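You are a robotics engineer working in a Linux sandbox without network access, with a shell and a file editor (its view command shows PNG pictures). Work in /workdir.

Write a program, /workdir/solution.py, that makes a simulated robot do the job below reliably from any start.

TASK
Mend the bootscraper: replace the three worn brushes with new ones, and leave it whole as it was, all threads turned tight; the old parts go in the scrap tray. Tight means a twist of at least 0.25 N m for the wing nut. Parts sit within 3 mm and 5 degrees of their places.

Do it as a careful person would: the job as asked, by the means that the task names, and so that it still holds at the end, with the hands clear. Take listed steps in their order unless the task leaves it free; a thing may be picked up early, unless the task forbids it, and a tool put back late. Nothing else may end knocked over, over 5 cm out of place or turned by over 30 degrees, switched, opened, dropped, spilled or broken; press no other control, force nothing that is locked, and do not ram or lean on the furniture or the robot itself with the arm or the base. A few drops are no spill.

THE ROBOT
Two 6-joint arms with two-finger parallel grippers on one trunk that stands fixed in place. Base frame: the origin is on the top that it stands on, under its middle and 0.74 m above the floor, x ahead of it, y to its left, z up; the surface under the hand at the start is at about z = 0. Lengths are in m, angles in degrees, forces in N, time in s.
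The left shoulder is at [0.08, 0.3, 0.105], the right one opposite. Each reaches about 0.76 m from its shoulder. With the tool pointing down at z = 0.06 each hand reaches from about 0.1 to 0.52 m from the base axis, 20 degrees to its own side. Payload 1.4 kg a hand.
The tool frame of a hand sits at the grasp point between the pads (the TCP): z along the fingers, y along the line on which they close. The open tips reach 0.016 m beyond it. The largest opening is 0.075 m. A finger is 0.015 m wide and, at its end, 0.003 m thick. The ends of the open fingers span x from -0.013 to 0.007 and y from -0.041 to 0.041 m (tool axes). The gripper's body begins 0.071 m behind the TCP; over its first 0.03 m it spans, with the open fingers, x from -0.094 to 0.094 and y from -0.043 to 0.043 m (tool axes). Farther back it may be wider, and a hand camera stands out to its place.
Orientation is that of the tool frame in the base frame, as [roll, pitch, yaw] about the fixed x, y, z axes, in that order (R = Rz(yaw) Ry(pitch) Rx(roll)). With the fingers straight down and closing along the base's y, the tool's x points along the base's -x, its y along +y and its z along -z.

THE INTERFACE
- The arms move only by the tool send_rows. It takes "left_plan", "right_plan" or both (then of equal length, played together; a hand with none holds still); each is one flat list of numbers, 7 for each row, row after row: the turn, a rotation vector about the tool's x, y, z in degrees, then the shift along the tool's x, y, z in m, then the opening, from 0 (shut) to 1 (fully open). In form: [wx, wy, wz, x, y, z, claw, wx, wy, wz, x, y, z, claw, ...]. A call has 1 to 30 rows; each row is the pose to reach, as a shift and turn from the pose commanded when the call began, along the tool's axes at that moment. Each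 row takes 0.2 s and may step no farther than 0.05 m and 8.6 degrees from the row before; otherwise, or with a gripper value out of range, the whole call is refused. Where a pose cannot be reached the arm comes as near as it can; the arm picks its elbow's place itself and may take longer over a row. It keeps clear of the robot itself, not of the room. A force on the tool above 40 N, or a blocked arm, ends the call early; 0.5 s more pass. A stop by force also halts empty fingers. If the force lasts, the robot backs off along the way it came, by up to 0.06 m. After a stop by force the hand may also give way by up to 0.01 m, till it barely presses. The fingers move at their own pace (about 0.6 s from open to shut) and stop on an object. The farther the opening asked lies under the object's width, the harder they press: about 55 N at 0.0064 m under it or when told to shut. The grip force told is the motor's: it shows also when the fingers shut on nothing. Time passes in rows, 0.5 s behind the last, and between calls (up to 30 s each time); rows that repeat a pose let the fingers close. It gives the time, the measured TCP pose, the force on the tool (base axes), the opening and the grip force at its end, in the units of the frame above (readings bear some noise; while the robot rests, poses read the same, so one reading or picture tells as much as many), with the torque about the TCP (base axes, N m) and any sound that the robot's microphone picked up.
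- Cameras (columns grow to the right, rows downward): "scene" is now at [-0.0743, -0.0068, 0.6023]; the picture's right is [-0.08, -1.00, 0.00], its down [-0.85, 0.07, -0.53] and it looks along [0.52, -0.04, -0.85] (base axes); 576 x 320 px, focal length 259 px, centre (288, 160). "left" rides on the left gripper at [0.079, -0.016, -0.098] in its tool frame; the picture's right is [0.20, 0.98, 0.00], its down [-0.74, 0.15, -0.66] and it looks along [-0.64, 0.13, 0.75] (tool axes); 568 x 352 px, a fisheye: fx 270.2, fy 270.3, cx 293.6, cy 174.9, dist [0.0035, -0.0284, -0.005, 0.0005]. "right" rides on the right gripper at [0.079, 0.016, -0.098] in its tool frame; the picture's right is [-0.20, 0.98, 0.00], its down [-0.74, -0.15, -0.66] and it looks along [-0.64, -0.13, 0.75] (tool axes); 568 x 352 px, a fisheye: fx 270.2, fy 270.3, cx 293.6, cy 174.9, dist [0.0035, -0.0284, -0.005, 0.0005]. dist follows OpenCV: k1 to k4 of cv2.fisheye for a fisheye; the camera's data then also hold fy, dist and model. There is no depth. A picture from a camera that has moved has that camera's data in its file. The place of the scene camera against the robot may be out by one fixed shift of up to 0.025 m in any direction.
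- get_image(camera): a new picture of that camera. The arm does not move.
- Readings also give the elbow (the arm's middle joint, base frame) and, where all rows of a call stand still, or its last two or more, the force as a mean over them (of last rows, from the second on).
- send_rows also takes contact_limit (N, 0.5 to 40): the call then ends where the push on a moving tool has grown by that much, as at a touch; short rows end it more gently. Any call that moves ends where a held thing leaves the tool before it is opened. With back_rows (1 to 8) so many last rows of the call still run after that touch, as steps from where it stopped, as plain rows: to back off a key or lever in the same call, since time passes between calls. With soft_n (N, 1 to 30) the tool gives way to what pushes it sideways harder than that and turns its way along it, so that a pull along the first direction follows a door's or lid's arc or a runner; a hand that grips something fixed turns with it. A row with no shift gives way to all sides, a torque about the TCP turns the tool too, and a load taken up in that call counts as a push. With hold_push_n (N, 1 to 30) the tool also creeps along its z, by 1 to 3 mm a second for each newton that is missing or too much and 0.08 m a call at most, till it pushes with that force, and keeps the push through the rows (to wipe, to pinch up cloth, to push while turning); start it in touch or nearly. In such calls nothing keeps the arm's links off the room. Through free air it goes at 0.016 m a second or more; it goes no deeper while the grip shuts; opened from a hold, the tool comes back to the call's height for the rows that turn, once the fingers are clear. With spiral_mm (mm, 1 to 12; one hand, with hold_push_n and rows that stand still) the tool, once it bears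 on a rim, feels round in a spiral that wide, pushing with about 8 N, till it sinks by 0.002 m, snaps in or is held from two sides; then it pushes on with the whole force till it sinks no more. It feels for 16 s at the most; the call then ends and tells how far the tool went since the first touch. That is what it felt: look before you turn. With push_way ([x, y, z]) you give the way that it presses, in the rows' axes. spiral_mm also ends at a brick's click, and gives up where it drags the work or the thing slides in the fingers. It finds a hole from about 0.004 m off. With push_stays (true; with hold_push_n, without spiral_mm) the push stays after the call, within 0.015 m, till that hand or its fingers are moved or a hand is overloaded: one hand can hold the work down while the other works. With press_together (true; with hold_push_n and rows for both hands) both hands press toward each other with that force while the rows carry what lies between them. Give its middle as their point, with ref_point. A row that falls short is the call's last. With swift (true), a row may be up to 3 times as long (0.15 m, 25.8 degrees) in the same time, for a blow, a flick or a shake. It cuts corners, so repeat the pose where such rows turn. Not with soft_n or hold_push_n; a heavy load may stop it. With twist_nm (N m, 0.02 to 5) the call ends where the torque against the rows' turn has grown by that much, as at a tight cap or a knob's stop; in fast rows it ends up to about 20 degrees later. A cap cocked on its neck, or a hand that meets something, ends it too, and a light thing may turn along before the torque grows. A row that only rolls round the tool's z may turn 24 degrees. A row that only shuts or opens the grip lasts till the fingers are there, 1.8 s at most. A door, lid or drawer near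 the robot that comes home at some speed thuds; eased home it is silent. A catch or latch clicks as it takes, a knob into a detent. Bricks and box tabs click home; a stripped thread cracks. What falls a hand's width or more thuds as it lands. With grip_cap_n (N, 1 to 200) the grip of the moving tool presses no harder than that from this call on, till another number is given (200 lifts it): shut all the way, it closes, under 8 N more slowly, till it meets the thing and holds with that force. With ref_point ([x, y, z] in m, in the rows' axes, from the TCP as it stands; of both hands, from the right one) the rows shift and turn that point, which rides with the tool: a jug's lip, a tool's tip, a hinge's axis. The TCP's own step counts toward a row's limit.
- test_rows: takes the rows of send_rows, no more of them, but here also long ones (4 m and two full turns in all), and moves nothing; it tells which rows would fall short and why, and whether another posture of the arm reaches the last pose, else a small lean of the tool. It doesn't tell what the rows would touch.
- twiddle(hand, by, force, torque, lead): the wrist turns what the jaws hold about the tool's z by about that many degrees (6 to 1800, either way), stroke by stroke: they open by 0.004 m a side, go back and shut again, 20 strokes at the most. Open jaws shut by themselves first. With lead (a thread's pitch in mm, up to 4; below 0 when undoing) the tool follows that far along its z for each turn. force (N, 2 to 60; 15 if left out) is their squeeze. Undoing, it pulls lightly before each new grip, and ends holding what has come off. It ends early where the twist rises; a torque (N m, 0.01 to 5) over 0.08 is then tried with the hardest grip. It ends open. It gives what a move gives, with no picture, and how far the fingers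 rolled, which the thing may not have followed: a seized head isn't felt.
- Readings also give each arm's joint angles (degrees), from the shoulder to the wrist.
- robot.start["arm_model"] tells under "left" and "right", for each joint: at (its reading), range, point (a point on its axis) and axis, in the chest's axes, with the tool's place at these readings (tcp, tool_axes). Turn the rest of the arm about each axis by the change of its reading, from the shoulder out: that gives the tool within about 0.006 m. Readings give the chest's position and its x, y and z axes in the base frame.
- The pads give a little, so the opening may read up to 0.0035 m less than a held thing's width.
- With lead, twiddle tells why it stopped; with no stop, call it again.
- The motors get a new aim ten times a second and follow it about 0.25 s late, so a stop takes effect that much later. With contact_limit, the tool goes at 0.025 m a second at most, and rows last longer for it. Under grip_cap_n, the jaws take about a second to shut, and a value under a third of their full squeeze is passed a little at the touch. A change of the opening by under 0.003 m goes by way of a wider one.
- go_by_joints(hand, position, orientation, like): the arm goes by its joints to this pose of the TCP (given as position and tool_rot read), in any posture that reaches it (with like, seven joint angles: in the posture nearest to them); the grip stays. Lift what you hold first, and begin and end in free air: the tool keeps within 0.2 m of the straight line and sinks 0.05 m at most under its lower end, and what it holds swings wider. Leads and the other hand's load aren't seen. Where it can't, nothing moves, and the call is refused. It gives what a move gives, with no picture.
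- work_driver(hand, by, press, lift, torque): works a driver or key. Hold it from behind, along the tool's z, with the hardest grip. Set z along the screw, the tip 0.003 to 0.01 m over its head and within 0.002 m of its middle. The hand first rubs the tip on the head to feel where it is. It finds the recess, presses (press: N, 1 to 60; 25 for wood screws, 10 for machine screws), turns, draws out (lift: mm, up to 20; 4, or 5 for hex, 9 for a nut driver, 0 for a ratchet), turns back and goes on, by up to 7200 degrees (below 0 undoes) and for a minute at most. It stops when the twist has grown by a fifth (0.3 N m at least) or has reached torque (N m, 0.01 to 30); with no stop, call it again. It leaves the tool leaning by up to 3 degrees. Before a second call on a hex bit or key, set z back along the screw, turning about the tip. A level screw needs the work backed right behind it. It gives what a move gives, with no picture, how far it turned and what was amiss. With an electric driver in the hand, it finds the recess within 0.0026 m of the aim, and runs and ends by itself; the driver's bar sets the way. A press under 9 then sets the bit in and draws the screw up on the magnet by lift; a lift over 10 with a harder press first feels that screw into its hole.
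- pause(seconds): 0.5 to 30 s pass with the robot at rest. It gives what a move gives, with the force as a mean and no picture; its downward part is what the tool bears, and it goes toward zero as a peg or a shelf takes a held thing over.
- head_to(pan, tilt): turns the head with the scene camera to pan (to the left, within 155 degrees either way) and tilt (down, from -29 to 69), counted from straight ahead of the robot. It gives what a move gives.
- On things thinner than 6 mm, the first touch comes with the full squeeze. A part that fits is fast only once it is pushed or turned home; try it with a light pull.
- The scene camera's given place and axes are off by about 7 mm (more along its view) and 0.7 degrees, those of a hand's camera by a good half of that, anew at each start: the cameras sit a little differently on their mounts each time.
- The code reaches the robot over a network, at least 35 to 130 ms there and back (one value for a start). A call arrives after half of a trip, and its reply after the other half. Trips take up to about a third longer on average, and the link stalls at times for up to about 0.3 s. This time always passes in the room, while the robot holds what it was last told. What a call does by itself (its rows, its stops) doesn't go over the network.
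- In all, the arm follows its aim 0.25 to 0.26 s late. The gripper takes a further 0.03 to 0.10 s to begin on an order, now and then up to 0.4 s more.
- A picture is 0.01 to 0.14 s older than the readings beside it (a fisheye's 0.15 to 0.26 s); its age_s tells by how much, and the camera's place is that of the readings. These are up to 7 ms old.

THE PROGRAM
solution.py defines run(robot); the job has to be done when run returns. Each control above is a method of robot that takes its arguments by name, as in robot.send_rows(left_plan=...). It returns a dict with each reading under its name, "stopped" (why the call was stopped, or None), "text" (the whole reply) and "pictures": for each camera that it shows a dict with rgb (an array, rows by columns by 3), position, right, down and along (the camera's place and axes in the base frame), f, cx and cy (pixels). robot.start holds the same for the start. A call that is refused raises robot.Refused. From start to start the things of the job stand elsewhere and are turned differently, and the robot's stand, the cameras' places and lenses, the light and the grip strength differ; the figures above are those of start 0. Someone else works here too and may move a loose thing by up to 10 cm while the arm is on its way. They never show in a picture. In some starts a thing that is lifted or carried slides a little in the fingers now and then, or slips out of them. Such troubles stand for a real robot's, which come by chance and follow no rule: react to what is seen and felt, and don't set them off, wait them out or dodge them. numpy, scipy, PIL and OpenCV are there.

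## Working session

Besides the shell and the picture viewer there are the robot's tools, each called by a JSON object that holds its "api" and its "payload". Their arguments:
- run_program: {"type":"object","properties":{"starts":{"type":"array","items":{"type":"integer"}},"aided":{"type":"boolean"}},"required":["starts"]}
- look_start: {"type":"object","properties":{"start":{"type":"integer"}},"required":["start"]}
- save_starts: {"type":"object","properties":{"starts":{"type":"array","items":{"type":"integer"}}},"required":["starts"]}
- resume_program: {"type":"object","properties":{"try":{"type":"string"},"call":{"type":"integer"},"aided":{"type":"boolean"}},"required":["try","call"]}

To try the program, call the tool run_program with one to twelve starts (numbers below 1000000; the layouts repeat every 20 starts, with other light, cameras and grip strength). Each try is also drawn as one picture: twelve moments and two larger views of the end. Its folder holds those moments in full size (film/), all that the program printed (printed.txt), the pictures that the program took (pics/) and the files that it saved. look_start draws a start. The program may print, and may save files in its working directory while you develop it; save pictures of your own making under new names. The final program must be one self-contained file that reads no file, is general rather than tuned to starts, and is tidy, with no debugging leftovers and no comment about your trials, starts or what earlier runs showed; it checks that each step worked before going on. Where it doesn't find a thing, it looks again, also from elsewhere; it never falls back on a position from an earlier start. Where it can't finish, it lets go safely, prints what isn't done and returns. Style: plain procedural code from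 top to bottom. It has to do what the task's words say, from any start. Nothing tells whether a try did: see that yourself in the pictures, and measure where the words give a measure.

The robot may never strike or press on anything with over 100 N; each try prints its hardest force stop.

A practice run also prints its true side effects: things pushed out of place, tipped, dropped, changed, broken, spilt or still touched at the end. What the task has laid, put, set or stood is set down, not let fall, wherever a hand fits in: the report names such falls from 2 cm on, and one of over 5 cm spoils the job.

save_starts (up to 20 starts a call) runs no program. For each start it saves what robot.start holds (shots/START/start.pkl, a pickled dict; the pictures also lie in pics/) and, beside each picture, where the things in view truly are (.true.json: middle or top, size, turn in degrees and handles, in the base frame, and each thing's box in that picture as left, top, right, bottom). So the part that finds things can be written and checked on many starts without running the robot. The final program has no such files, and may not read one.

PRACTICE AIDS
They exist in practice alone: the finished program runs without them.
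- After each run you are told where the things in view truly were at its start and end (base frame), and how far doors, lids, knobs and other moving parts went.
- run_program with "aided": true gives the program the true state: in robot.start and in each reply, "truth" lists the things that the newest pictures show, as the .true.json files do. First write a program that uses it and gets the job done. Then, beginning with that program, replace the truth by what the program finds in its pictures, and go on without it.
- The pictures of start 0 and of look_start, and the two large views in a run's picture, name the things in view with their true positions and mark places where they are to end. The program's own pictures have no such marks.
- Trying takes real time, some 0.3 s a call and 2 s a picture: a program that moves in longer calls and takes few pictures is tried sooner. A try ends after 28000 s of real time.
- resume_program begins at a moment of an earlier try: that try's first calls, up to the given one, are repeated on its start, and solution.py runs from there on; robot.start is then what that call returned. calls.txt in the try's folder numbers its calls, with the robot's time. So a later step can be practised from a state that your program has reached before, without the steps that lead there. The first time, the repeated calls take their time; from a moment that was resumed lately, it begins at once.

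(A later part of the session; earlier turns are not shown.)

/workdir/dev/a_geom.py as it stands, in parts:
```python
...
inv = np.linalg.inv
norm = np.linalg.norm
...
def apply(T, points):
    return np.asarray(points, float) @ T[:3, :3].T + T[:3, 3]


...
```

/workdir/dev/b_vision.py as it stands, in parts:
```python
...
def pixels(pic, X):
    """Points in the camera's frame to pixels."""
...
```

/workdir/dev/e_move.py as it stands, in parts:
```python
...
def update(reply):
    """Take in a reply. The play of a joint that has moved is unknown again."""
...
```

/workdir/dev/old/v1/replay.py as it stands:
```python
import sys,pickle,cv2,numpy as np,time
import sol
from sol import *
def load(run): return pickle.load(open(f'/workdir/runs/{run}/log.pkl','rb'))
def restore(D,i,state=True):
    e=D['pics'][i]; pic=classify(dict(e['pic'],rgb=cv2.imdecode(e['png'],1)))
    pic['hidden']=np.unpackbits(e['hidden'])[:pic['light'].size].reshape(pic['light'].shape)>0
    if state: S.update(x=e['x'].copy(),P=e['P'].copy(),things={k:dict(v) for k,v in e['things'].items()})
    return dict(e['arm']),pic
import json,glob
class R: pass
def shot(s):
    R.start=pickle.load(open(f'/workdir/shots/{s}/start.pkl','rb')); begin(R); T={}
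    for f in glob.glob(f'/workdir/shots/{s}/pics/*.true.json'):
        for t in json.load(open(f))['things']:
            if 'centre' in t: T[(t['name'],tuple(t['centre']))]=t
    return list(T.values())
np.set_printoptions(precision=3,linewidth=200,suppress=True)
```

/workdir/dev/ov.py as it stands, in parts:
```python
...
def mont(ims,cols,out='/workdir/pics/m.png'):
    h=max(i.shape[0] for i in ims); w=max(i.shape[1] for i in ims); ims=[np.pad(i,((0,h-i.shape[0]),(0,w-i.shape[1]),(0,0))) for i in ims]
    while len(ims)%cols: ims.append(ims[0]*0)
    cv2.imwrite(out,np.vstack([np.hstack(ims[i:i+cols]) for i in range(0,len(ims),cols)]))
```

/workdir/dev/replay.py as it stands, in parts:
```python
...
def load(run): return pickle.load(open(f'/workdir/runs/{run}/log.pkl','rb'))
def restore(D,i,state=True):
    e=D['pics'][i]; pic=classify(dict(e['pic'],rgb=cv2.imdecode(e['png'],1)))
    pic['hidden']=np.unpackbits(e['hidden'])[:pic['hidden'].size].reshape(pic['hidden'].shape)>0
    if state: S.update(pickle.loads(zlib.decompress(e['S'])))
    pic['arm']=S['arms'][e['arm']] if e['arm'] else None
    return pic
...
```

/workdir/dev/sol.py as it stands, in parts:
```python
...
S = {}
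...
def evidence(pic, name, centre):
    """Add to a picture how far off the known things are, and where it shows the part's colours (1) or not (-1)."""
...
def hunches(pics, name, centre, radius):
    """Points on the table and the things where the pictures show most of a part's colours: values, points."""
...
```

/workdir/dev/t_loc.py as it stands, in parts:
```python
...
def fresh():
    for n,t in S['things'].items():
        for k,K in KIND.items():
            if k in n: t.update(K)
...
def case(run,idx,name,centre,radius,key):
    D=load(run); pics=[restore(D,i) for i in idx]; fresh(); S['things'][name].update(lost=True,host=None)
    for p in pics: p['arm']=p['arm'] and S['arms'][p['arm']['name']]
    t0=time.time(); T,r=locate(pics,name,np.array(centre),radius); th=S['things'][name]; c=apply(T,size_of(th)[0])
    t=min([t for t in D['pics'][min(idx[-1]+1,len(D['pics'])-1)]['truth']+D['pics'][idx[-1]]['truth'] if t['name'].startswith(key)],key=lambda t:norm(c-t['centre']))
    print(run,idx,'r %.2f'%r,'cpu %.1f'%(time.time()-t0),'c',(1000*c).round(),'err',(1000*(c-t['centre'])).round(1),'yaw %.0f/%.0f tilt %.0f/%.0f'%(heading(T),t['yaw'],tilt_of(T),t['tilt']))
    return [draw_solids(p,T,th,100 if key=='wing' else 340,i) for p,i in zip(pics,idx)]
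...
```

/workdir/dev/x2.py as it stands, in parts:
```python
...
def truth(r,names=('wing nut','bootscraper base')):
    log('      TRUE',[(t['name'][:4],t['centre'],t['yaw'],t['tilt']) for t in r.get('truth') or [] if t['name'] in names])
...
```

```bash
cd /workdir/dev; cat g_handle.py h_job.py z_debug.py; cat t_loc.py replay.py ed.py x8.py
```

```text
# ---------------------------------------------------------------- picking up and setting down

def frame(host):
    return place(host) if host else np.eye(4)


def nearer_arm(T):
    return min(S["arms"].values(), key=lambda arm: reach(arm, T))


def over_base(T):
    return bool(np.all(np.abs(apply(inv(place("base")), T[:3, 3])[:2]) < (0.11, 0.14)))


def ways_round(thing, seat):
    return [seat @ turn(z=yaw) for yaw in range(0, 360, thing["period"])]


def grip_pose(kind, x, yaw, lean):
    """The tool's pose on a part, with the ends of the pads at the part's gripping height."""
    pads = shift(y=kind["middle"]) @ turn(z=yaw) @ down(x, 0, kind["height"] + 0.00006 * lean, 0, lean)
    return pads @ shift(0.001, 0, -0.011)


def way_in(thing, T, G):
    """The poses of a tool that holds a part by G, from the mouth of the part's seat down to T."""
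    pivot = turn(z=180 * (G[0, 0] > 0)) @ shift(0.092, 0.02) if thing["period"] == 180 else np.eye(4)
    return [T @ pivot @ shift(x / 1000, y / 1000, z / 1000) @ turn(x=-roll, y=pitch) @ inv(pivot) @ G
            for x, y, z, roll, pitch in thing["way_in"]]


def fits(arm, thing, T, G, on_base, room=0.003):
    """Whether the open hand has room to hold a part at T by G, and reaches all the way into its seat and out."""
    poses = [T @ G] + on_base * [shift(z=thing["entry"] + 0.008) @ T @ G, *way_in(thing, T, G)[:1]]
    return (all(margin > 2 and q[2] > 33 and abs(q[5]) < 103 for q, margin in (joints_for(arm, P) for P in poses))
            and clearance(poses[:1], hand_points(thing["opening"]))[0] > room)


def can_descend(arm, T):
    return allowed(arm, [shift(z=0.06) @ T, T])


def choose_grip(name, host, seats):
    """A hand, its pose on the thing and its sideways tilt; if there is one, such that it also reaches a seat."""
    thing, T, choices = S["things"][name], place(name), []
    ends = [T] + [frame(host) @ seat for seat in seats[:1]]
    arms = [arm for arm in S["arms"].values() if arm is nearer_arm(T) or abs(bearing(arm, T)) < 73 and reach(arm, T) < 0.6]
    arms.sort(key=lambda arm: max(reach(arm, end) for end in ends))
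    grips = [grip_pose(thing, x, yaw, lean) for lean in thing["leans"] for x in thing["offsets"] for yaw in (0, 180)]
    grips.sort(key=lambda G: round(intrusion([T @ G], BODY)[0], 2))
    for tilt in (0,) if thing["host"] else (0, 5, -5, 10, -10):
        for G, arm in ((G, arm) for G in grips for arm in arms):
            if fits(arm, thing, T, tilted(G, tilt), over_base(T)):
                direct = not seats or G[2, 2] < -0.92 + 0.06 * (thing["period"] == 360) and any(
                    fits(arm, thing, frame(host) @ seat, G, host == "base") for seat in seats)
                choices.append((arm, G, tilt))
                if direct and can_descend(arm, T @ tilted(G, tilt)):
                    return choices[-1]
        for arm, G, tilt in choices:
            if can_descend(arm, T @ tilted(G, tilt)):
                return arm, G, tilt
        choices = []
    for arm in S["arms"].values():
        go_home(arm)
    raise Trouble("no hand can take hold of the %s" % name)


def tilted(G, tilt):
    return shift(z=0.0004 * abs(tilt)) @ G @ turn(x=tilt)


def take_hold(arm, name, G):
    """Note that the hand holds this thing. The pads square it up; the rest is as it was measured."""
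    thing = S["things"][name]
    off = unnudge(inv(place(name) @ G) @ tool(arm)) * [1, 0, 1, 0, 1, 0]
    thing.update(host=arm["name"], seat=inv(G @ nudge(off)), misses=0)
    arm.update({"load": thing, "held gap": arm["gap"]})


def pick_up(arm, name, G, tilt):
    thing, T = S["things"][name], place(name)
    host, seat, grasp, entry = thing["host"], thing["seat"], tilted(G, tilt), thing["entry"] * over_base(T)
    opening = next((wide for wide in (OPEN, 0.062) if clearance([T @ grasp], hand_points(wide))[0] > 0.008), 0)
    find(arm, host or name, T @ grasp, OPEN)
    travel(arm, shift(z=thing["hover"]) @ place(name) @ grasp, max(opening, thing["opening"]))
    if host != "tray" and (host or thing["marks"]):
        check_place(arm, host or name)
    note_truth(name)  #D
    go(arm, place(name) @ grasp, step=0.015)
    if apart(tool(arm), place(name) @ grasp)[0] > 0.006:
        raise Trouble("the fingers did not get down beside the %s" % name)
    grip(arm, 0)
    if not holds(arm, thing["width"] - 0.001):
        raise Trouble("the fingers did not close on the %s" % name)
    take_hold(arm, name, G)
    note_truth(name)  #D
    lift(arm, entry)
    if thing["kind"] == "side brush" and host:
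        held = thing["seat"]
        photo(arm)
        if apart(held, thing["seat"])[0] > 0.01:
            set_down(arm, host, seat, False)
            raise Trouble("the %s slid in the fingers" % name)
    if doorway(arm, tool(arm)) is not None:
        go(arm, doorway(arm, tool(arm)))
    note_truth(name)  #D


def doorway(arm, T):
    """If the load is hemmed in above T, as between the studs: the pose a step nearer where it is free."""
    nearer = T @ shift(y=-0.04 * np.sign(T[0, 1]))
    room = clearance([shift(z=0.02) @ P for P in (T, nearer)], bulk(arm, arm["gap"]))
    return nearer if room[0] < 0.01 < room[1] else None


def lift(arm, entry):
    above = shift(z=entry + 0.015) @ tool(arm)
    go(arm, above, step=0.012)
    if tool(arm)[2, 3] < above[2, 3] - 0.012:
        raise Trouble("the %s does not come up" % arm["load"]["name"])


def free_spots(kind, arms, reserved=()):
    """Poses on the table with room for a thing, best first: off to one hand's side, or handy for both."""
    spots = [shift(x, y) @ turn(z=yaw) for x in np.arange(0.02, 0.45, 0.02) for y in np.arange(-0.6, 0.61, 0.02)
             if all(0.18 < reach(arm, shift(x, y)) < 0.42 for arm in arms) for yaw in (0, 45, 90, 135)]
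    room = clearance(spots, cloud(kind["boxes"], 0.025), reserved)
    cost = -4 * np.minimum(room, 0.05)
    for k, T in enumerate(spots):
        far = max(reach(arm, T) for arm in arms)
        cost[k] += far + abs(T[0, 0]) / 20 - min(T[0, 3], 0.16) if len(arms) > 1 else 0.4 * abs(far - 0.24) + 0.5 * max(0.2 - abs(T[1, 3]), 0)
    return [spots[k] for k in np.argsort(cost) if room[k] > 0.022]


def parking(arm, relay):
    """Where to put the held thing for now. Room is kept for handing brushes over and for the side brushes."""
    thing, both, reserved = arm["load"], list(S["arms"].values()), []
    if not relay:
        reserved = [(T, [box((-0.1, 0.1), (-0.032, 0.032), (0, 0.04), DARK)]) for T in free_spots(NEW_BRUSH, both)[:1]]
        for name in hosted("base") if thing["kind"] == "nut" else []:
            if name.endswith("side brush"):
                reserved += [(T, SIDE_BRUSH["boxes"]) for T in free_spots(SIDE_BRUSH, [nearer_arm(place(name))], reserved)[:1]]
    for arms, kept, room in (both if relay else [arm], reserved, 0.02), (both if relay else [arm], [], 0.008), ([arm], [], 0.003):
        for T in free_spots(thing, arms, kept)[:80]:
            for way in T, T @ turn(z=180):
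                if fits(arm, thing, way, inv(thing["seat"]), False, room) and can_descend(arm, way @ inv(thing["seat"])):
                    return way
    raise Missing("there is no room on the table for the %s" % thing["name"])


FEEL = [(0, 0)] + [(r * np.cos(a), r * np.sin(a)) for r, n in ((0.002, 6), (0.004, 6)) for a in rad(np.arange(n) * 360 / n)]


def feel_for_stud(arm, goal, entry):
    """Lower a part over the end of its stud, trying at goal and then round about it."""
    depth = min(entry, 0.012)
    for dx, dy in FEEL:
        go(arm, shift(dx, dy, entry + 0.005) @ goal, step=0.008)
        note_truth(arm["load"]["name"])  #D
        go(arm, shift(dx, dy, entry - depth) @ goal, step=0.005, press=1)
        log("  sunk %.1f" % (1000 * (goal[2, 3] + entry - tool(arm)[2, 3])))  #D
        if tool(arm)[2, 3] < goal[2, 3] + entry - 0.6 * depth:
            return True
        go(arm, shift(dx, dy, entry + 0.012) @ goal)
    return False


def approach(arm, host, seat):
    """Carry the held thing to just above its seat, and measure both anew."""
    thing = arm["load"]
    entry = thing["entry"] * (host == "base")
    if host:
        find(arm, host, shift(z=entry) @ frame(host) @ seat @ inv(thing["seat"]))
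    above = shift(z=0.045 if host == "tray" else entry + 0.018) @ frame(host) @ seat
    door = doorway(arm, above @ inv(thing["seat"]))
    travel(arm, above @ inv(thing["seat"]) if door is None else door)
    if host == "base":
        check_place(arm, host)
    elif thing["slides"]:
        photo(arm)
    if door is not None:
        go(arm, shift(z=entry + 0.018) @ frame(host) @ seat @ inv(thing["seat"]), step=0.012)


def set_down(arm, host, seat, afresh=True):
    """Lower the held thing onto the table or into its seat till it bears there, and let go."""
    thing = arm["load"]
    if afresh:
        approach(arm, host, seat)
    T, G, entry = frame(host) @ seat, inv(thing["seat"]), thing["entry"] * (host == "base")
    note_truth(thing["name"])  #D
    if not entry or not afresh or thing["kind"] == "new brush" or feel_for_stud(arm, T @ G, entry):
        if entry and thing["way_in"]:
            go(arm, *way_in(thing, T, G), step=0.006 if thing["kind"] == "new brush" else 0.01)
        go(arm, T @ G, step=0.01, press=4)
    note_truth(thing["name"])  #D
    log("  short %.1f" % (1000 * (tool(arm)[2, 3] - (T @ G)[2, 3])))  #D
    if thing["slides"] and tool(arm)[2, 3] > (T @ G)[2, 3] + 0.003:
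        photo(arm)
    if place(thing["name"])[2, 3] > T[2, 3] + (0.004 if entry else 0.022):
        thing["misses"] += 1
        go(arm, shift(z=entry + 0.025) @ T @ G, step=0.012)
        raise Trouble("the %s did not go down into its place" % thing["name"])
    let_go(arm)
    if host:
        thing.update(host=host, seat=seat)
    note_truth(thing["name"])  #D
    go(arm, shift(z=thing["hover"]) @ tool(arm), step=0.015)
    if entry and thing["slides"]:
        check_seat(arm, thing["name"])
    note_truth(thing["name"])  #D


def check_seat(arm, name):
    """Make sure that a brush has stayed down and straight in its seat."""
    pic = photo(arm)
    see(pic, "base", 0.75)
    T, share = measure(pic, name, np.r_[0.003, 0.003, 0.005, 0.04, 0.04, 0.03])
    distance, degrees = apart(T, place(name))
    if share > 0.7 and (distance > 0.006 or degrees > 5):
        put(name, T, 0.002, 1)
        raise Trouble("the %s sits askew" % name)


def let_go(arm):
    """Stop pressing, then open the fingers a little."""
    thing, arm["load"] = arm["load"], None
    put(thing["name"], flat(place(thing["name"])), 0.003, 3)
    go(arm, shift(z=0.0005) @ tool(arm))
    grip(arm, thing["width"] + 0.012)


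def bring(name, host=None, seats=()):
    """Carry a part to one of these seats, or to a free spot; by way of the table if no hand reaches both ends."""
    thing = S["things"][name]
    seats = [way for seat in seats for way in ways_round(thing, seat)]
    for _ in range(12):
        try:
            if thing["lost"]:
                search(name)
            if thing["host"] not in SIDE:
                pick_up(*choose_grip_logged(name, host, seats))
            arm = S["arms"][thing["host"]]
            for seat in seats if thing["misses"] < 2 else ():
                if fits(arm, thing, frame(host) @ seat, inv(thing["seat"]), host == "base"):
                    return set_down(arm, host, seat)
            set_down(arm, None, parking(arm, bool(seats) and not thing["misses"]))
            if not seats:
                return None
        except Trouble as trouble:
            recover(trouble)
    raise Missing("the %s could not be brought to its place" % name)


def choose_grip_logged(name, host, seats):
    arm, G, tilt = choose_grip(name, host, seats)
    log("GRIP", name, arm["name"], G[:3, 3].round(3), "lean %.0f" % np.degrees(np.arccos(-G[2, 2])), tilt)  #D
    return arm, name, G, tilt


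def recover(trouble):
    """Free an empty hand that is down among the things."""
    print("Trying again:", trouble)
    log("TROUBLE", trouble)  #D
    for arm in S["arms"].values():
        if not arm["load"] and not arm["home"]:
            grip(arm, max(arm["gap"] + 0.01, 0.052))
            go(arm, shift(z=np.clip(0.1 - tool(arm)[2, 3], 0.025, 0.06)) @ tool(arm))
        if not arm["home"]:
            settle(arm)


# ---------------------------------------------------------------- the wing nuts

NUT_GRIP = grip_pose(NUT, 0, 0, 10)


def nut_at(side, height, yaw):
    """The pose of a nut this far up its stud, with its wings along yaw."""
    return shift(*(place("base") @ NUT_SEATS[side])[:3, 3] + [0, 0, height]) @ turn(z=yaw)


def roll(arm, side, height, start, end, lead=0.0, step=16, opening=None, **options):
    """Turn the hand round the stud from one yaw to another, rising by lead for each turn."""
    yaws = np.linspace(start, end, int(abs(end - start) / step) + 2)[1:]
    return follow(arm, [nut_at(side, height + lead * (yaw - start) / 360, yaw) @ NUT_GRIP for yaw in yaws],
                  opening, swift=step > 8, **options)


def grip_nut(side, height):
    """Take a nut on its stud by the hub, with the nearer hand. Returns the arm and the yaw of the wings."""
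    arm = nearer_arm(nut_at(side, 0, 0))
    out = bearing(arm, nut_at(side, 0, 0))
    yaw = out + wrap(heading(place(side + " wing nut")) - out, 180)
    for _ in range(9):
        try:
            find(arm, "base", nut_at(side, height, out) @ NUT_GRIP, OPEN)
            travel(arm, nut_at(side, height + NUT["hover"], yaw) @ NUT_GRIP)
            check_place(arm, "base")
            go(arm, nut_at(side, height, yaw) @ NUT_GRIP, step=0.01)
            grip(arm, 0)
            if holds(arm, NUT["width"] - 0.001):
                return arm, yaw
            yaw = out + wrap(yaw + 60 - out, 180)
            raise Trouble("the fingers did not close on the hub of the %s wing nut" % side)
        except Trouble as trouble:
            recover(trouble)
    raise Missing("the %s wing nut cannot be gripped" % side)


def regrip(arm, side, height, start, end, look):
    """Open, turn back by half a turn and close on the hub again."""
    grip(arm, OPEN)
    roll(arm, side, height, start, end)
    if look:
        doubt("base", 0.001, 0.3)
        see(photo(arm), "base", 0.75)
        go(arm, nut_at(side, height, end) @ NUT_GRIP)
    grip(arm, 0)
    return holds(arm, NUT["width"] - 0.001)


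def unscrew(side):
    """Undo a nut by half turns under a light pull, till it comes up in the fingers."""
    name, height = side + " wing nut", 0.0
    arm, yaw = grip_nut(side, height)
    out = bearing(arm, nut_at(side, 0, 0))
    for stroke in range(24):
        before = tool(arm)[2, 3]
        roll(arm, side, height, yaw, out + 90, PITCH, 16 if stroke else 8, press=-4 if stroke else 0)
        height = min(height + PITCH * (out + 90 - yaw) / 360, THREAD)
        S["things"][name]["seat"] = inv(place("base")) @ nut_at(side, height, out + 90)
        note_truth(name)  #D
        log("  rose %.1f h %.1f" % (1000 * (tool(arm)[2, 3] - before), 1000 * height))  #D
        if tool(arm)[2, 3] > before + 0.0035:
            S["things"][name].update(host=arm["name"], seat=inv(NUT_GRIP), misses=0)
            arm.update({"load": S["things"][name], "held gap": arm["gap"]})
            return lift(arm, NUT["entry"])
        yaw = out - 90
        if not regrip(arm, side, height, out + 90, yaw, stroke % 3 == 0):
            recover(Trouble("the fingers missed the hub of the " + name))
            arm, yaw = grip_nut(side, height)
    raise Missing("the %s does not come off" % name)


def tighten(side):
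    """Run a nut down by half turns under a light push, till the twist stops the hand."""
    name, height = side + " wing nut", THREAD
    arm, yaw = grip_nut(side, height)
    out = bearing(arm, nut_at(side, 0, 0))
    for stroke in range(24):
        stopped = roll(arm, side, height, yaw, out - 90, PITCH, 16 if height > PITCH else 6.5, press=2, twist_nm=0.4)
        end = out + wrap(heading(tool(arm) @ turn(y=180)) - out)
        height = max(height + PITCH * (end - yaw) / 360, 0)
        S["things"][name]["seat"] = inv(place("base")) @ nut_at(side, height, end)
        note_truth(name)  #D
        if stopped:
            follow(arm, [nut_at(side, height, end - more) @ NUT_GRIP for more in (3, 6, 9, 9)])
            twist = arm["moment"][2]
            log("  TWIST", twist, "h %.1f" % (1000 * height))  #D
            note_truth(name)  #D
            go(arm, tool(arm))
            if twist > 0.45:
                grip(arm, OPEN)
                return go(arm, shift(z=0.03) @ tool(arm))
        yaw = end + 180 if end < out - 80 else end
        if not regrip(arm, side, height, end, yaw, stroke % 3 == 0):
            recover(Trouble("the fingers missed the hub of the " + name))
            arm, yaw = grip_nut(side, height)
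    raise Missing("the %s does not get tight" % name)


# ---------------------------------------------------------------- the job

def run(robot):
    begin(robot)
    try:
        survey()
        for side in "right", "left":
            unscrew(side)
            bring(side + " wing nut")
            bring(side + " side brush")
        for k, seat in enumerate(TRAY_SEATS):
            bring("worn brush %d" % (k + 1), "tray", [seat])
        for seat in SOLE_SEATS[::-1]:
            loose = [name for name in hosted(None) if name.startswith("new brush")]
            bring(min(loose, key=lambda name: norm(place(name)[:2, 3])), "base", [seat])
        for side in "left", "right":
            bring(side + " side brush", "base", [SIDE_SEATS[side]])
            stud = place("base") @ NUT_SEATS[side]
            out = bearing(nearer_arm(stud), stud)
            bring(side + " wing nut", "base", [inv(place("base")) @ nut_at(side, THREAD, out + 20)])
            tighten(side)
    except (Trouble, Missing) as why:
        print("Not done:", why)
        log("NOT DONE", why)  #D
    for arm in S["arms"].values():
        go_home(arm)

import pickle, sys, time, base64, zlib, copy, traceback
DBG = dict(lines=[], pics=[], moves=[], fits=[], checks=[], calls=0, step=0, depth=0)
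np.set_printoptions(suppress=True, linewidth=200)
def log(*a):
    DBG["lines"].append(" ".join(str(x) for x in a))
    if a[0] == "TROUBLE":
        DBG["troubles"] = DBG.get("troubles", 0) + 1
        if DBG["troubles"] > globals().get("MAX_TROUBLES", 99): raise KeyboardInterrupt
def note_fit(pic, T, points, good):
    DBG["fits"].append((pic.get("n"), pixels(pic, apply(T, points)).astype(np.float32), good))
def state():
    return pickle.dumps({k: v for k, v in S.items() if k != "robot"})
def note_photo(pic):
    pic["n"] = len(DBG["pics"])
    raw = {k: v for k, v in pic.items() if k not in ("img", "maps", "hidden", "rgb", "arm")}
    DBG["pics"].append(dict(pic=raw, png=cv2.imencode(".png", pic["rgb"])[1], hidden=np.packbits(pic["hidden"]), arm=pic["arm"] and pic["arm"]["name"], S=zlib.compress(state()), truth=DBG.get("truth")))
    log("PHOTO", pic["n"], pic["arm"]["name"] if pic["arm"] else "scene")
def note_move(arm, reply, options):
    DBG["moves"].append(dict(name=arm["name"], sent=arm["sent"], read=arm["read"], q=arm["q"], qs=arm["aim"], F=arm["force"], M=arm["moment"], opt=options, stop=reply["stopped"], truth=reply.get("truth"), tool=tool(arm), t=reply["time_s"], load=arm["load"] and arm["load"]["name"]))
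    T = tool(arm)
    std = ("stopped", "stops so far", "text", "time_s", "chest", "head pan", "truth", "pictures", "left_", "right_", "left joints allow", "right joints allow")
    odd = {k: v for k, v in reply.items() if not k.startswith(std)}
    log("t%.0f" % reply["time_s"], "c%d" % DBG["calls"], arm["name"][0], (T[:3, 3] * 1000).round(1), "yaw %.1f" % heading(T @ turn(y=180)), "z", np.degrees(T[:2, 2]).round(1), "lag", (arm["q"] - arm["aim"]).round(1),
        "F", arm["force"], "Mz", arm["moment"][2], "gap %.1f" % (1000 * arm["gap"]), reply[arm["name"] + "_gripper_force"], options or "", (reply["stopped"] or "")[:200], odd or "")
def note_truth(name):
    if not DBG.get("truth"): return
    key = {"new": "green", "wor": "worn"}.get(name[:3], "wing" if "nut" in name else "black")
    T = place(name); c = apply(T, {"green": (0, 0, .019), "worn": (0, 0, .019), "wing": (0, 0, .011), "black": (0, -.016, .032)}[key])
    ts = [t for t in DBG["truth"] if t["name"].startswith(key)]; b = [t for t in DBG["truth"] if t["name"].startswith("boots")]
    if not ts: return log("      TRUE none")
    t = min(ts, key=lambda t: norm(c - t["centre"]))
    log("      TRUE", name, (1000 * np.array(t["centre"])).round(), t["yaw"], t["tilt"], "est-true", (1000 * (c - t["centre"])).round(1), "%.1f" % wrap(heading(T) - t["yaw"], 180),
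        *(["base", b[0]["centre"][:2], b[0]["yaw"], "est-true", (1000 * (place("base")[:2, 3] - b[0]["centre"][:2])).round(1)] if b else []))
class Counted:
    def __init__(self, robot): self._r = robot; self.start = robot.start; self.Refused = robot.Refused
    def __getattr__(self, key):
        def call(**kw):
            reply = getattr(self._r, key)(**kw); DBG["calls"] += 1
            DBG["truth"] = reply.get("truth") or DBG.get("truth"); DBG["reply"] = {k: v for k, v in reply.items() if k != "pictures"}
            if reply["time_s"] > globals().get("MAX_TIME", 9999) if "time_s" in reply else 0: raise KeyboardInterrupt
            return reply
        return call
def dump():
    open("log.txt", "w").write("\n".join(DBG["lines"]) + "\n")
    DBG["S"] = state()
    pickle.dump(DBG, open("log.pkl", "wb"))
def stepped(f):
    def g(*a, **k):
        if DBG["depth"]: return f(*a, **k)
        DBG["step"] += 1
        if RESUME and DBG["step"] < RESUME[0]: return
        if DBG["step"] > globals().get("LAST_STEP", 99): raise KeyboardInterrupt
        DBG["checks"].append((DBG["step"], DBG["calls"], zlib.compress(state()), f.__name__))
        log("STEP", DBG["step"], "call", DBG["calls"], f.__name__, a[:2], "cpu %.0f" % time.process_time()); DBG["depth"] = 1
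        try: return f(*a, **k)
        finally: DBG["depth"] = 0
    return g
RESUME = globals().get("RESUME")
for _n in STEPS if "STEPS" in globals() else ("survey", "unscrew", "bring", "tighten"): globals()[_n] = stepped(globals()[_n])
_begin = begin
def begin(robot):
    if RESUME:
        S.update(pickle.loads(zlib.decompress(base64.b64decode(RESUME[2]))), robot=robot); DBG["calls"] = RESUME[1]
    else: _begin(robot)
_run = run
def run(robot):
    DBG["truth"] = robot.start.get("truth")
    try:
        _run(Counted(robot))
    except KeyboardInterrupt: pass
    except Exception:
        log(traceback.format_exc()); raise
    finally:
        dump()
from ov import *
KIND={'nut':NUT,'worn':WORN_BRUSH,'new':NEW_BRUSH,'side':SIDE_BRUSH}
def fresh():
    for n,t in S['things'].items():
        for k,K in KIND.items():
            if k in n: t.update(K)
def draw_solids(pic,T,thing,w,label,out=300):
    mid=apply(inv(eye(pic))@T,[size_of(thing)[0]]); c=pixels(pic,mid)[0]; sc=out/w
    im=cv2.resize(cv2.getRectSubPix(pic['rgb'],(w,w),tuple(c.astype(float)))[:,:,::-1],(out,out),interpolation=cv2.INTER_CUBIC); im=(255*(im/255.)**.7).astype(np.uint8)
    for corners,col in thing['solids']:
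        P=np.concatenate([t*corners[:,None]+(1-t)*corners for t in (.25,.5)]).reshape(-1,3)
        uv=(pixels(pic,apply(inv(eye(pic))@T,P))-c)*sc+out/2-.5
        cv2.polylines(im,[cv2.convexHull(np.round(uv*16).astype(np.int32))],True,(0,255,255) if col in (WOOD,STEEL) else (255,0,255),1,cv2.LINE_AA,4)
    im=np.ascontiguousarray(im[::-1,::-1]); cv2.putText(im,str(label),(4,16),0,.6,(0,255,255),2); return im
def case(run,idx,name,centre,radius,key):
    D=load(run); pics=[restore(D,i) for i in idx]; fresh(); S['things'][name].update(lost=True,host=None)
    for p in pics: p['arm']=p['arm'] and S['arms'][p['arm']['name']]
    t0=time.time(); T,r=locate(pics,name,np.array(centre),radius); th=S['things'][name]; c=apply(T,size_of(th)[0])
    t=min([t for t in D['pics'][min(idx[-1]+1,len(D['pics'])-1)]['truth']+D['pics'][idx[-1]]['truth'] if t['name'].startswith(key)],key=lambda t:norm(c-t['centre']))
    print(run,idx,'r %.2f'%r,'cpu %.1f'%(time.time()-t0),'c',(1000*c).round(),'err',(1000*(c-t['centre'])).round(1),'yaw %.0f/%.0f tilt %.0f/%.0f'%(heading(T),t['yaw'],tilt_of(T),t['tilt']))
    return [draw_solids(p,T,th,100 if key=='wing' else 340,i) for p,i in zip(pics,idx)]
if __name__=='__main__':
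    ims=[]
    for k,p in enumerate([(.355,-.206,.097),(.219,-.43,.008),(.423,-.378,.012),(.356,-.137,.021)]):
        ims+=case('012_start40',[13+5*k,14+5*k,15+5*k],'right wing nut',np.array(p)+[.02,.01,0],.08,'wing')
    mont(ims,6)
import sys,pickle,cv2,numpy as np,time,zlib
import sol
from sol import *
def load(run): return pickle.load(open(f'/workdir/runs/{run}/log.pkl','rb'))
def restore(D,i,state=True):
    e=D['pics'][i]; pic=classify(dict(e['pic'],rgb=cv2.imdecode(e['png'],1)))
    pic['hidden']=np.unpackbits(e['hidden'])[:pic['hidden'].size].reshape(pic['hidden'].shape)>0
    if state: S.update(pickle.loads(zlib.decompress(e['S'])))
    pic['arm']=S['arms'][e['arm']] if e['arm'] else None
    return pic
import json,glob
class R: pass
def shot(s):
    R.start=pickle.load(open(f'/workdir/shots/{s}/start.pkl','rb')); sol._begin(R); T={}
    for f in glob.glob(f'/workdir/shots/{s}/pics/*.true.json'):
        for t in json.load(open(f))['things']:
            if 'centre' in t: T[(t['name'],tuple(t['centre']))]=t
    return list(T.values())
np.set_printoptions(precision=3,linewidth=200,suppress=True)
def sub(f,a,b,n=1):
    s=open(f).read(); assert s.count(a)>=1,(f,a); open(f,'w').write(s.replace(a,b) if n==0 else s.replace(a,b,n))
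def between(f,a,b,new):
    s=open(f).read(); i=s.index(a); j=s.index(b,i) if b else len(s); open(f,'w').write(s[:i]+new+s[j:])
MAX_TROUBLES=12
MAX_TIME=900
STEPS=("survey","unscrew","trial")
def search(name): raise KeyboardInterrupt
def true_of(key,near):
    ts=[t for t in DBG["truth"] if t["name"].startswith(key)]
    return min(ts,key=lambda t:norm(np.array(t["centre"])[:2]-near[:2]))
def look_round(arm,name,key,h):
    was=place(name)[:3,3]
    go(arm,shift(z=.03)@tool(arm)); go_home(arm); scene_photo()
    T=shift(*was[:2]); T=T@turn(z=bearing(arm,T))@down(-.04,0,.15); travel(arm,T,OPEN); photo(arm)
    update(S["robot"].pause(seconds=.5))
    t=true_of(key,was); p=np.array(t["centre"]); log("LIES",t); out=bearing(arm,shift(*p))
    for yaw in out-50,out,out+50:
        T=shift(*p)@turn(z=yaw)@down(0,0,h,0,10); T=shift(z=max(lack_of_height(skyline(),[T],bulk(arm,OPEN))[0],0))@T
        try:
            if allowed(arm,[T]): travel(arm,T,OPEN); pic=photo(arm); see(pic,"base",.7)
        except Trouble as e: log("TROUBLE",e)
    return true_of(key,p)
def trial(name,key,T,h,again=True):
    arm=S["arms"]["right" if key!="green" else "left"]; th=S["things"][name]
    travel(arm,T)
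    if arm["load"]: lose(arm)
    else: put(name,flat(T),.003,3); th["lost"]=True
    grip(arm,OPEN)
    t=look_round(arm,name,key,h); p=np.array(t["centre"])
    DBG["checks"].append((100+DBG["step"],DBG["calls"],zlib.compress(state()),"dropped")); log("DROPPED call",DBG["calls"],t)
    if not again: return
    out=bearing(arm,shift(*p)); G=down(p[0],p[1],max(p[2]+(.008 if key=="wing" else .004),.0185),out+wrap(t["yaw"]-out,180),10)
    try:
        travel(arm,shift(z=.05)@G,.05 if key=="wing" else OPEN); go(arm,G,step=.012); grip(arm,0); go(arm,shift(z=.05)@G)
    except Trouble as e: log("TROUBLE",e)
def run(robot):
    begin(robot); survey(); B=place("base"); r,l=S["arms"]["right"],S["arms"]["left"]
    def at(x,y,z,yaw=0,roll=0): return B@down(x,y,z,yaw,10)@turn(x=roll)
    if B[1,3]<-.05:
        unscrew("right"); n="right wing nut"
        for k,T in enumerate([at(-.035,-.1,.135,60),at(-.17,-.1,.11,20,15),at(-.03,-.27,.11,0),at(-.03,-.02,.115,40),at(-.05,-.13,.125,60),at(-.18,-.05,.07,10,25),at(-.07,-.065,.125,30)]):
            trial(n,"wing",T,.05)
    else:
        n=min([k for k in hosted(None) if k.startswith("new")],key=lambda k:reach(l,place(k)))
        pick_up(l,n,*choose_grip(n,None,[])[1:])
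        trial(n,"green",down(.24,.13,.09,-30,10)@turn(x=50),.1)
        trial(n,"green",at(-.1,.06,.135,-45),.1,False)
        unscrew("right"); bring("right wing nut"); n="right side brush"
        pick_up(r,n,*choose_grip(n,None,[])[1:])
        trial(n,"black",at(-.05,-.15,.16,10),.1)
        trial(n,"black",at(-.2,-.12,.12,20,-35),.1,False)
```

```bash
cd /workdir/dev; cat ov.py view.py mocks.sh; ls ../runs | tail -20; nproc
```

```text
"""overlay helper: ov(pic, T_cam_obj, boxes) -> image; tri: triangulate"""
from replay import *
def draw_boxes(pic,items,sc=3,crop=None,gamma=.7,label=None):
    im=cv2.resize(pic['rgb'][:,:,::-1],None,fx=sc,fy=sc,interpolation=cv2.INTER_CUBIC); im=(255*(im/255.)**gamma).astype(np.uint8)
    for T,boxes,col in items:
        for low,high,*_ in boxes:
            for axis in range(3):
                st=np.linspace(low[axis],high[axis],24)
                for a in low,high:
                    for b in low,high:
                        e=np.empty((24,3)); e[:,axis],e[:,axis-1],e[:,axis-2]=st,a[axis-1],b[axis-2]
                        uv=(pixels(pic,apply(T,e))+.5)*sc-.5
                        cv2.polylines(im,[np.round(uv*16).astype(np.int32)],False,col,1,cv2.LINE_AA,4)
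    im=np.ascontiguousarray(im[::-1,::-1])
    if crop: im=np.ascontiguousarray(im[int(crop[1]*sc):int(crop[3]*sc),int(crop[0]*sc):int(crop[2]*sc)])
    if label is not None: cv2.putText(im,str(label),(4,16),0,.6,(0,255,255),2)
    return im
def mont(ims,cols,out='/workdir/pics/m.png'):
    h=max(i.shape[0] for i in ims); w=max(i.shape[1] for i in ims); ims=[np.pad(i,((0,h-i.shape[0]),(0,w-i.shape[1]),(0,0))) for i in ims]
    while len(ims)%cols: ims.append(ims[0]*0)
    cv2.imwrite(out,np.vstack([np.hstack(ims[i:i+cols]) for i in range(0,len(ims),cols)]))
import sys,pickle,cv2,numpy as np
# view.py rundir cols scale idx... [crop=x0,y0,x1,y1] [raw]
def load(run): return pickle.load(open(f'/workdir/runs/{run}/log.pkl','rb'))
def rgb(e): return cv2.imdecode(e['png'],1)
if __name__=='__main__':
    D=load(sys.argv[1]); cols=int(sys.argv[2]); sc=float(sys.argv[3]); ims=[]; crop=None
    for a in sys.argv[4:]:
        if a.startswith('crop='): crop=[int(int(v)*sc) for v in a[5:].split(',')]
    for a in sys.argv[4:]:
        if not a.lstrip('-').isdigit(): continue
        i=int(a)%len(D['pics']); im=cv2.resize(rgb(D['pics'][i])[:,:,::-1],None,fx=sc,fy=sc,interpolation=cv2.INTER_CUBIC); im=(255*(im/255.)**.7).astype(np.uint8)
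        if 'raw' not in sys.argv:
          for j,uv,good in D['fits']:
            if j==i:
                for u,g in zip((uv+.5)*sc-.5,good): cv2.circle(im,tuple(np.round(u*16).astype(int)),14,(0,255,0) if g else (0,0,255),-1,cv2.LINE_AA,4)
        im=np.ascontiguousarray(im[::-1,::-1])
        if crop: im=np.ascontiguousarray(im[crop[1]:crop[3],crop[0]:crop[2]])
        cv2.putText(im,str(i),(4,16),0,.6,(0,255,255),2); ims.append(im)
    h=max(i.shape[0] for i in ims); w=max(i.shape[1] for i in ims); ims=[np.pad(i,((0,h-i.shape[0]),(0,w-i.shape[1]),(0,0))) for i in ims]
    while len(ims)%cols: ims.append(ims[0]*0)
    cv2.imwrite('/workdir/pics/m.png',np.vstack([np.hstack(ims[i:i+cols]) for i in range(0,len(ims),cols)]))
#!/bin/bash
# mocks.sh seed "a b c" "d e f"
cd /workdir/dev; (OMP_NUM_THREADS=1 python3 mock.py $1 $2 > /tmp/a.txt 2>&1 &  OMP_NUM_THREADS=1 python3 mock.py $1 $3 > /tmp/b.txt 2>&1; wait); cat /tmp/a.txt /tmp/b.txt
008_start4
008_start5
009_start12
009_start2
009_start4
009_start9
010_start0
010_start12
010_start4
010_start5
011_start20
011_start23
011_start24
011_start29
011_start32
011_start33
011_start35
011_start37
012_start40
012_start42
2
```

```bash
cd /workdir/dev; cat > t_loc2.py <<'E'
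from t_loc import *
for run in ['011_start35','011_start24','011_start23','011_start37','011_start20']:
    D=load(run); print(run,len(D['pics']),[(i,e['arm']) for i,e in enumerate(D['pics'])][-10:])
    print([l for l in D['lines'] if 'TROUBLE' in l][:3])
    print([(t['name'],np.round(t['centre'],3).tolist(),t['yaw'],t['tilt']) for t in D['pics'][-1]['truth'] if t['name'][:4] in('worn','blac')])
E
python3 t_loc2.py
```

```text
011_start35 32 [(22, 'right'), (23, 'right'), (24, 'right'), (25, 'right'), (26, 'right'), (27, None), (28, 'right'), (29, 'right'), (30, 'right'), (31, 'right')]
['TROUBLE the worn brush 1 slipped out of the fingers']
[('black side brush', [0.295, -0.592, 0.032], 90.0, 0), ('black side brush', [0.132, -0.557, 0.032], 180.0, 0), ('worn brush', [0.207, -0.153, 0.025], -145.0, 175), ('worn brush', [0.335, -0.108, 0.027], -90.0, 0), ('worn brush', [0.397, -0.108, 0.027], -90.0, 0)]
011_start24 32 [(22, 'left'), (23, 'left'), (24, 'left'), (25, 'right'), (26, 'right'), (27, None), (28, 'right'), (29, 'right'), (30, 'right'), (31, 'right')]
['TROUBLE the worn brush 1 slipped out of the fingers']
[('black side brush', [0.305, 0.568, 0.032], -135.0, 0), ('black side brush', [0.023, 0.56, 0.032], 0.0, 0), ('worn brush', [0.323, 0.091, 0.034], -90.0, 4), ('worn brush', [0.385, 0.093, 0.027], -90.0, 0), ('worn brush', [0.447, 0.092, 0.027], -90.0, 0)]
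011_start23 28 [(18, 'left'), (19, 'left'), (20, 'left'), (21, 'left'), (22, 'left'), (23, None), (24, 'left'), (25, 'left'), (26, 'left'), (27, 'left')]
['TROUBLE the left side brush slipped out of the fingers']
[('black side brush', [0.386, 0.278, 0.054], 91.0, 0), ('black side brush', [0.224, 0.477, 0.032], 0.0, 0), ('worn brush', [0.323, 0.192, 0.027], -90.0, 0), ('worn brush', [0.385, 0.193, 0.027], -90.0, 0), ('worn brush', [0.447, 0.193, 0.027], -90.0, 0)]
011_start37 89 [(79, 'left'), (80, 'left'), (81, 'left'), (82, 'left'), (83, 'left'), (84, 'left'), (85, 'left'), (86, 'left'), (87, 'left'), (88, None)]
['TROUBLE the tray was not at its place', 'TROUBLE the tray was not at its place', 'TROUBLE the new brush 1 was not at its place']
[('black side brush', [0.137, -0.002, 0.032], -180.0, 0), ('black side brush', [0.099, -0.498, 0.032], -90.0, 0), ('worn brush', [0.406, -0.362, 0.023], -91.0, 0), ('worn brush', [0.342, -0.36, 0.023], -91.0, 0), ('worn brush', [0.276, -0.355, 0.023], -91.0, 0)]
011_start20 101 [(91, None), (92, 'right'), (93, 'right'), (94, 'right'), (95, None), (96, 'right'), (97, 'right'), (98, 'right'), (99, None), (100, 'right')]
['TROUBLE the fingers did not get down beside the right side brush', 'TROUBLE the fingers did not get down beside the right side brush', 'TROUBLE the right side brush was not at its place']
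[('black side brush', [0.385, -0.022, 0.054], 90.0, 0), ('black side brush', [0.154, -0.485, 0.025], -81.0, 54), ('worn brush', [0.455, -0.405, 0.023], -91.0, 0), ('worn brush', [0.391, -0.41, 0.023], -87.0, 0), ('worn brush', [0.332, -0.413, 0.023], 90.0, 0)]
```

```bash
cd /workdir/dev; cat > t_loc2.py <<'E'
from t_loc import *
ims=[]
ims+=case('011_start35',[28,29,30],'worn brush 1',(.25,-.13,.02),.15,'worn')
ims+=case('011_start24',[28,29,30],'worn brush 1',(.30,.07,.02),.15,'worn')
ims+=case('011_start23',[24,25,26],'left side brush',(.36,.3,.04),.15,'black')
ims+=case('011_start20',[73,74,76],'right side brush',(.17,-.47,.02),.15,'black')
mont(ims,6)
E
python3 t_loc2.py
```

```text
011_start35 [28, 29, 30] r 0.05 cpu 2.4 c [ 216. -142.   22.] err [ 9.2 11.1 -2.8] yaw 38/-145 tilt 13/175
011_start24 [28, 29, 30] r 0.26 cpu 2.3 c [321. 114.  47.] err [-2.3 22.8 13. ] yaw 95/-90 tilt 154/4
011_start23 [24, 25, 26] r 0.37 cpu 2.6 c [389. 277.  49.] err [ 3.2 -0.9 -5.3] yaw 0/91 tilt 2/0
011_start20 [73, 74, 76] r 0.83 cpu 2.5 c [ 151. -482.   29.] err [-2.9  2.8  4.4] yaw -171/-81 tilt 55/54
```

View /workdir/pics/m.png

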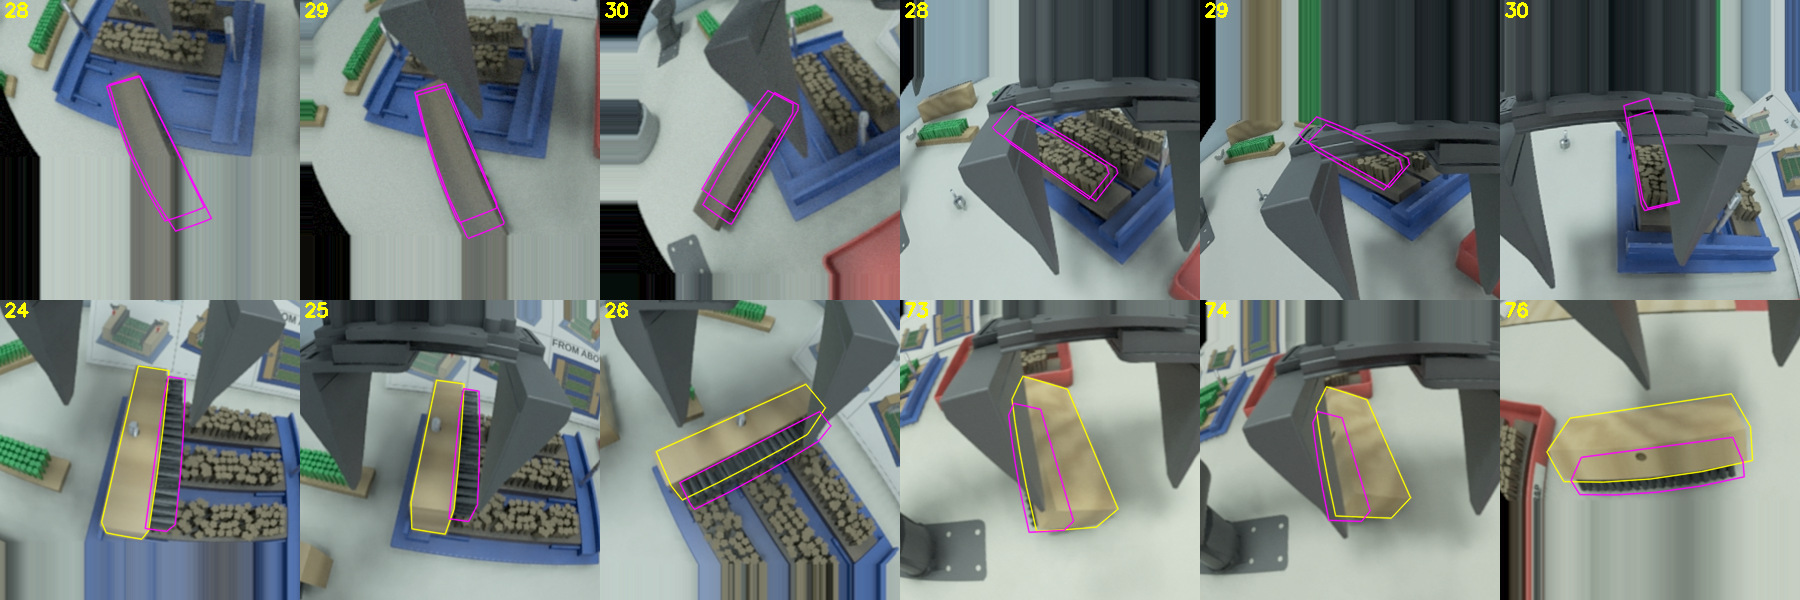

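```bash
cd /workdir/dev; cat > t_hunch.py <<'E'
from t_loc import *
def peaks(values,points,n=3):
    out=[]; values=values.copy()
    for _ in range(n):
        k=values.argmax(); out.append((values[k],points[k])); values[norm(points[:,:2]-points[k,:2],axis=1)<.08]=0
    return out
def hc(run,idx,name,truth):
    D=load(run); pics=[restore(D,i) for i in idx]; fresh(); S['things'][name].update(lost=True,host=None)
    S.setdefault('ends',dict(left=.585,right=-.585))
    for p in pics: p['arm']=p['arm'] and S['arms'][p['arm']['name']]
    c=np.array(truth)+[.05,.05,0]; t0=time.time()
    ev=[evidence(p,name,c) for p in pics]
    v,P=hunches(ev,name,c,.4)
    print(run,idx,'cpu %.1f'%(time.time()-t0),[('%.2f'%a,int(1000*norm(p[:2]-truth[:2])),(1000*p).round().tolist()) for a,p in peaks(v,P)])
    col=[c for _,c in S['things'][name]['solids']]
    g=ev[-1]['gains'][col].max(0); im=ev[-1]['rgb'][:,:,::-1].copy(); im2=cv2.cvtColor(np.uint8(127+127*g),cv2.COLOR_GRAY2BGR)
    uv=pixels(ev[-1],apply(inv(ev[-1]['camera']),[truth]))[0]
    for i in im,im2: cv2.circle(i,tuple(int(x) for x in uv),18,(0,255,255),1)
    return [im,im2]
if __name__=='__main__':
    ims=[]
    for k,p in enumerate([(.355,-.206,.097),(.219,-.43,.008),(.423,-.378,.012)]):
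        for idx in [11+5*k],[12+5*k]: ims+=hc('012_start40',idx,'right wing nut',np.array(p))
        hc('012_start40',[11+5*k,12+5*k],'right wing nut',np.array(p))
    mont(ims,4)
E
python3 t_hunch.py
```

```text
012_start40 [11] cpu 0.1 [('0.39', 52, [315.0, -240.0, 19.0]), ('0.37', 234, [475.0, -4.0, 97.0]), ('0.29', 119, [275.0, -117.0, 11.0])]
012_start40 [12] cpu 0.1 [('0.49', 348, [365.0, 143.0, 11.0]), ('0.43', 370, [445.0, 154.0, 11.0]), ('0.34', 212, [322.0, 4.0, 97.0])]
012_start40 [11, 12] cpu 0.2 [('0.37', 234, [475.0, -4.0, 97.0]), ('0.35', 359, [357.0, 154.0, 11.0]), ('0.28', 237, [388.0, 29.0, 19.0])]
012_start40 [16] cpu 0.1 [('0.37', 212, [315.0, -241.0, 19.0]), ('0.31', 499, [474.0, -1.0, 97.0]), ('0.26', 337, [465.0, -198.0, 97.0])]
012_start40 [17] cpu 0.1 [('0.46', 3, [216.0, -428.0, 11.0]), ('0.45', 419, [465.0, -90.0, 57.0]), ('0.28', 82, [287.0, -384.0, 11.0])]
012_start40 [16, 17] cpu 0.2 [('0.38', 17, [210.0, -415.0, 11.0]), ('0.31', 499, [474.0, -1.0, 97.0]), ('0.26', 337, [465.0, -198.0, 97.0])]
012_start40 [21] cpu 0.1 [('0.35', 379, [475.0, -2.0, 97.0]), ('0.32', 175, [315.0, -240.0, 19.0]), ('0.28', 425, [299.0, 29.0, 19.0])]
012_start40 [22] cpu 0.1 [('0.41', 175, [469.0, -209.0, 97.0]), ('0.39', 6, [422.0, -372.0, 15.0]), ('0.12', 169, [379.0, -214.0, 97.0])]
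012_start40 [21, 22] cpu 0.2 [('0.37', 174, [467.0, -209.0, 97.0]), ('0.35', 379, [475.0, -2.0, 97.0]), ('0.31', 189, [292.0, -242.0, 19.0])]
```

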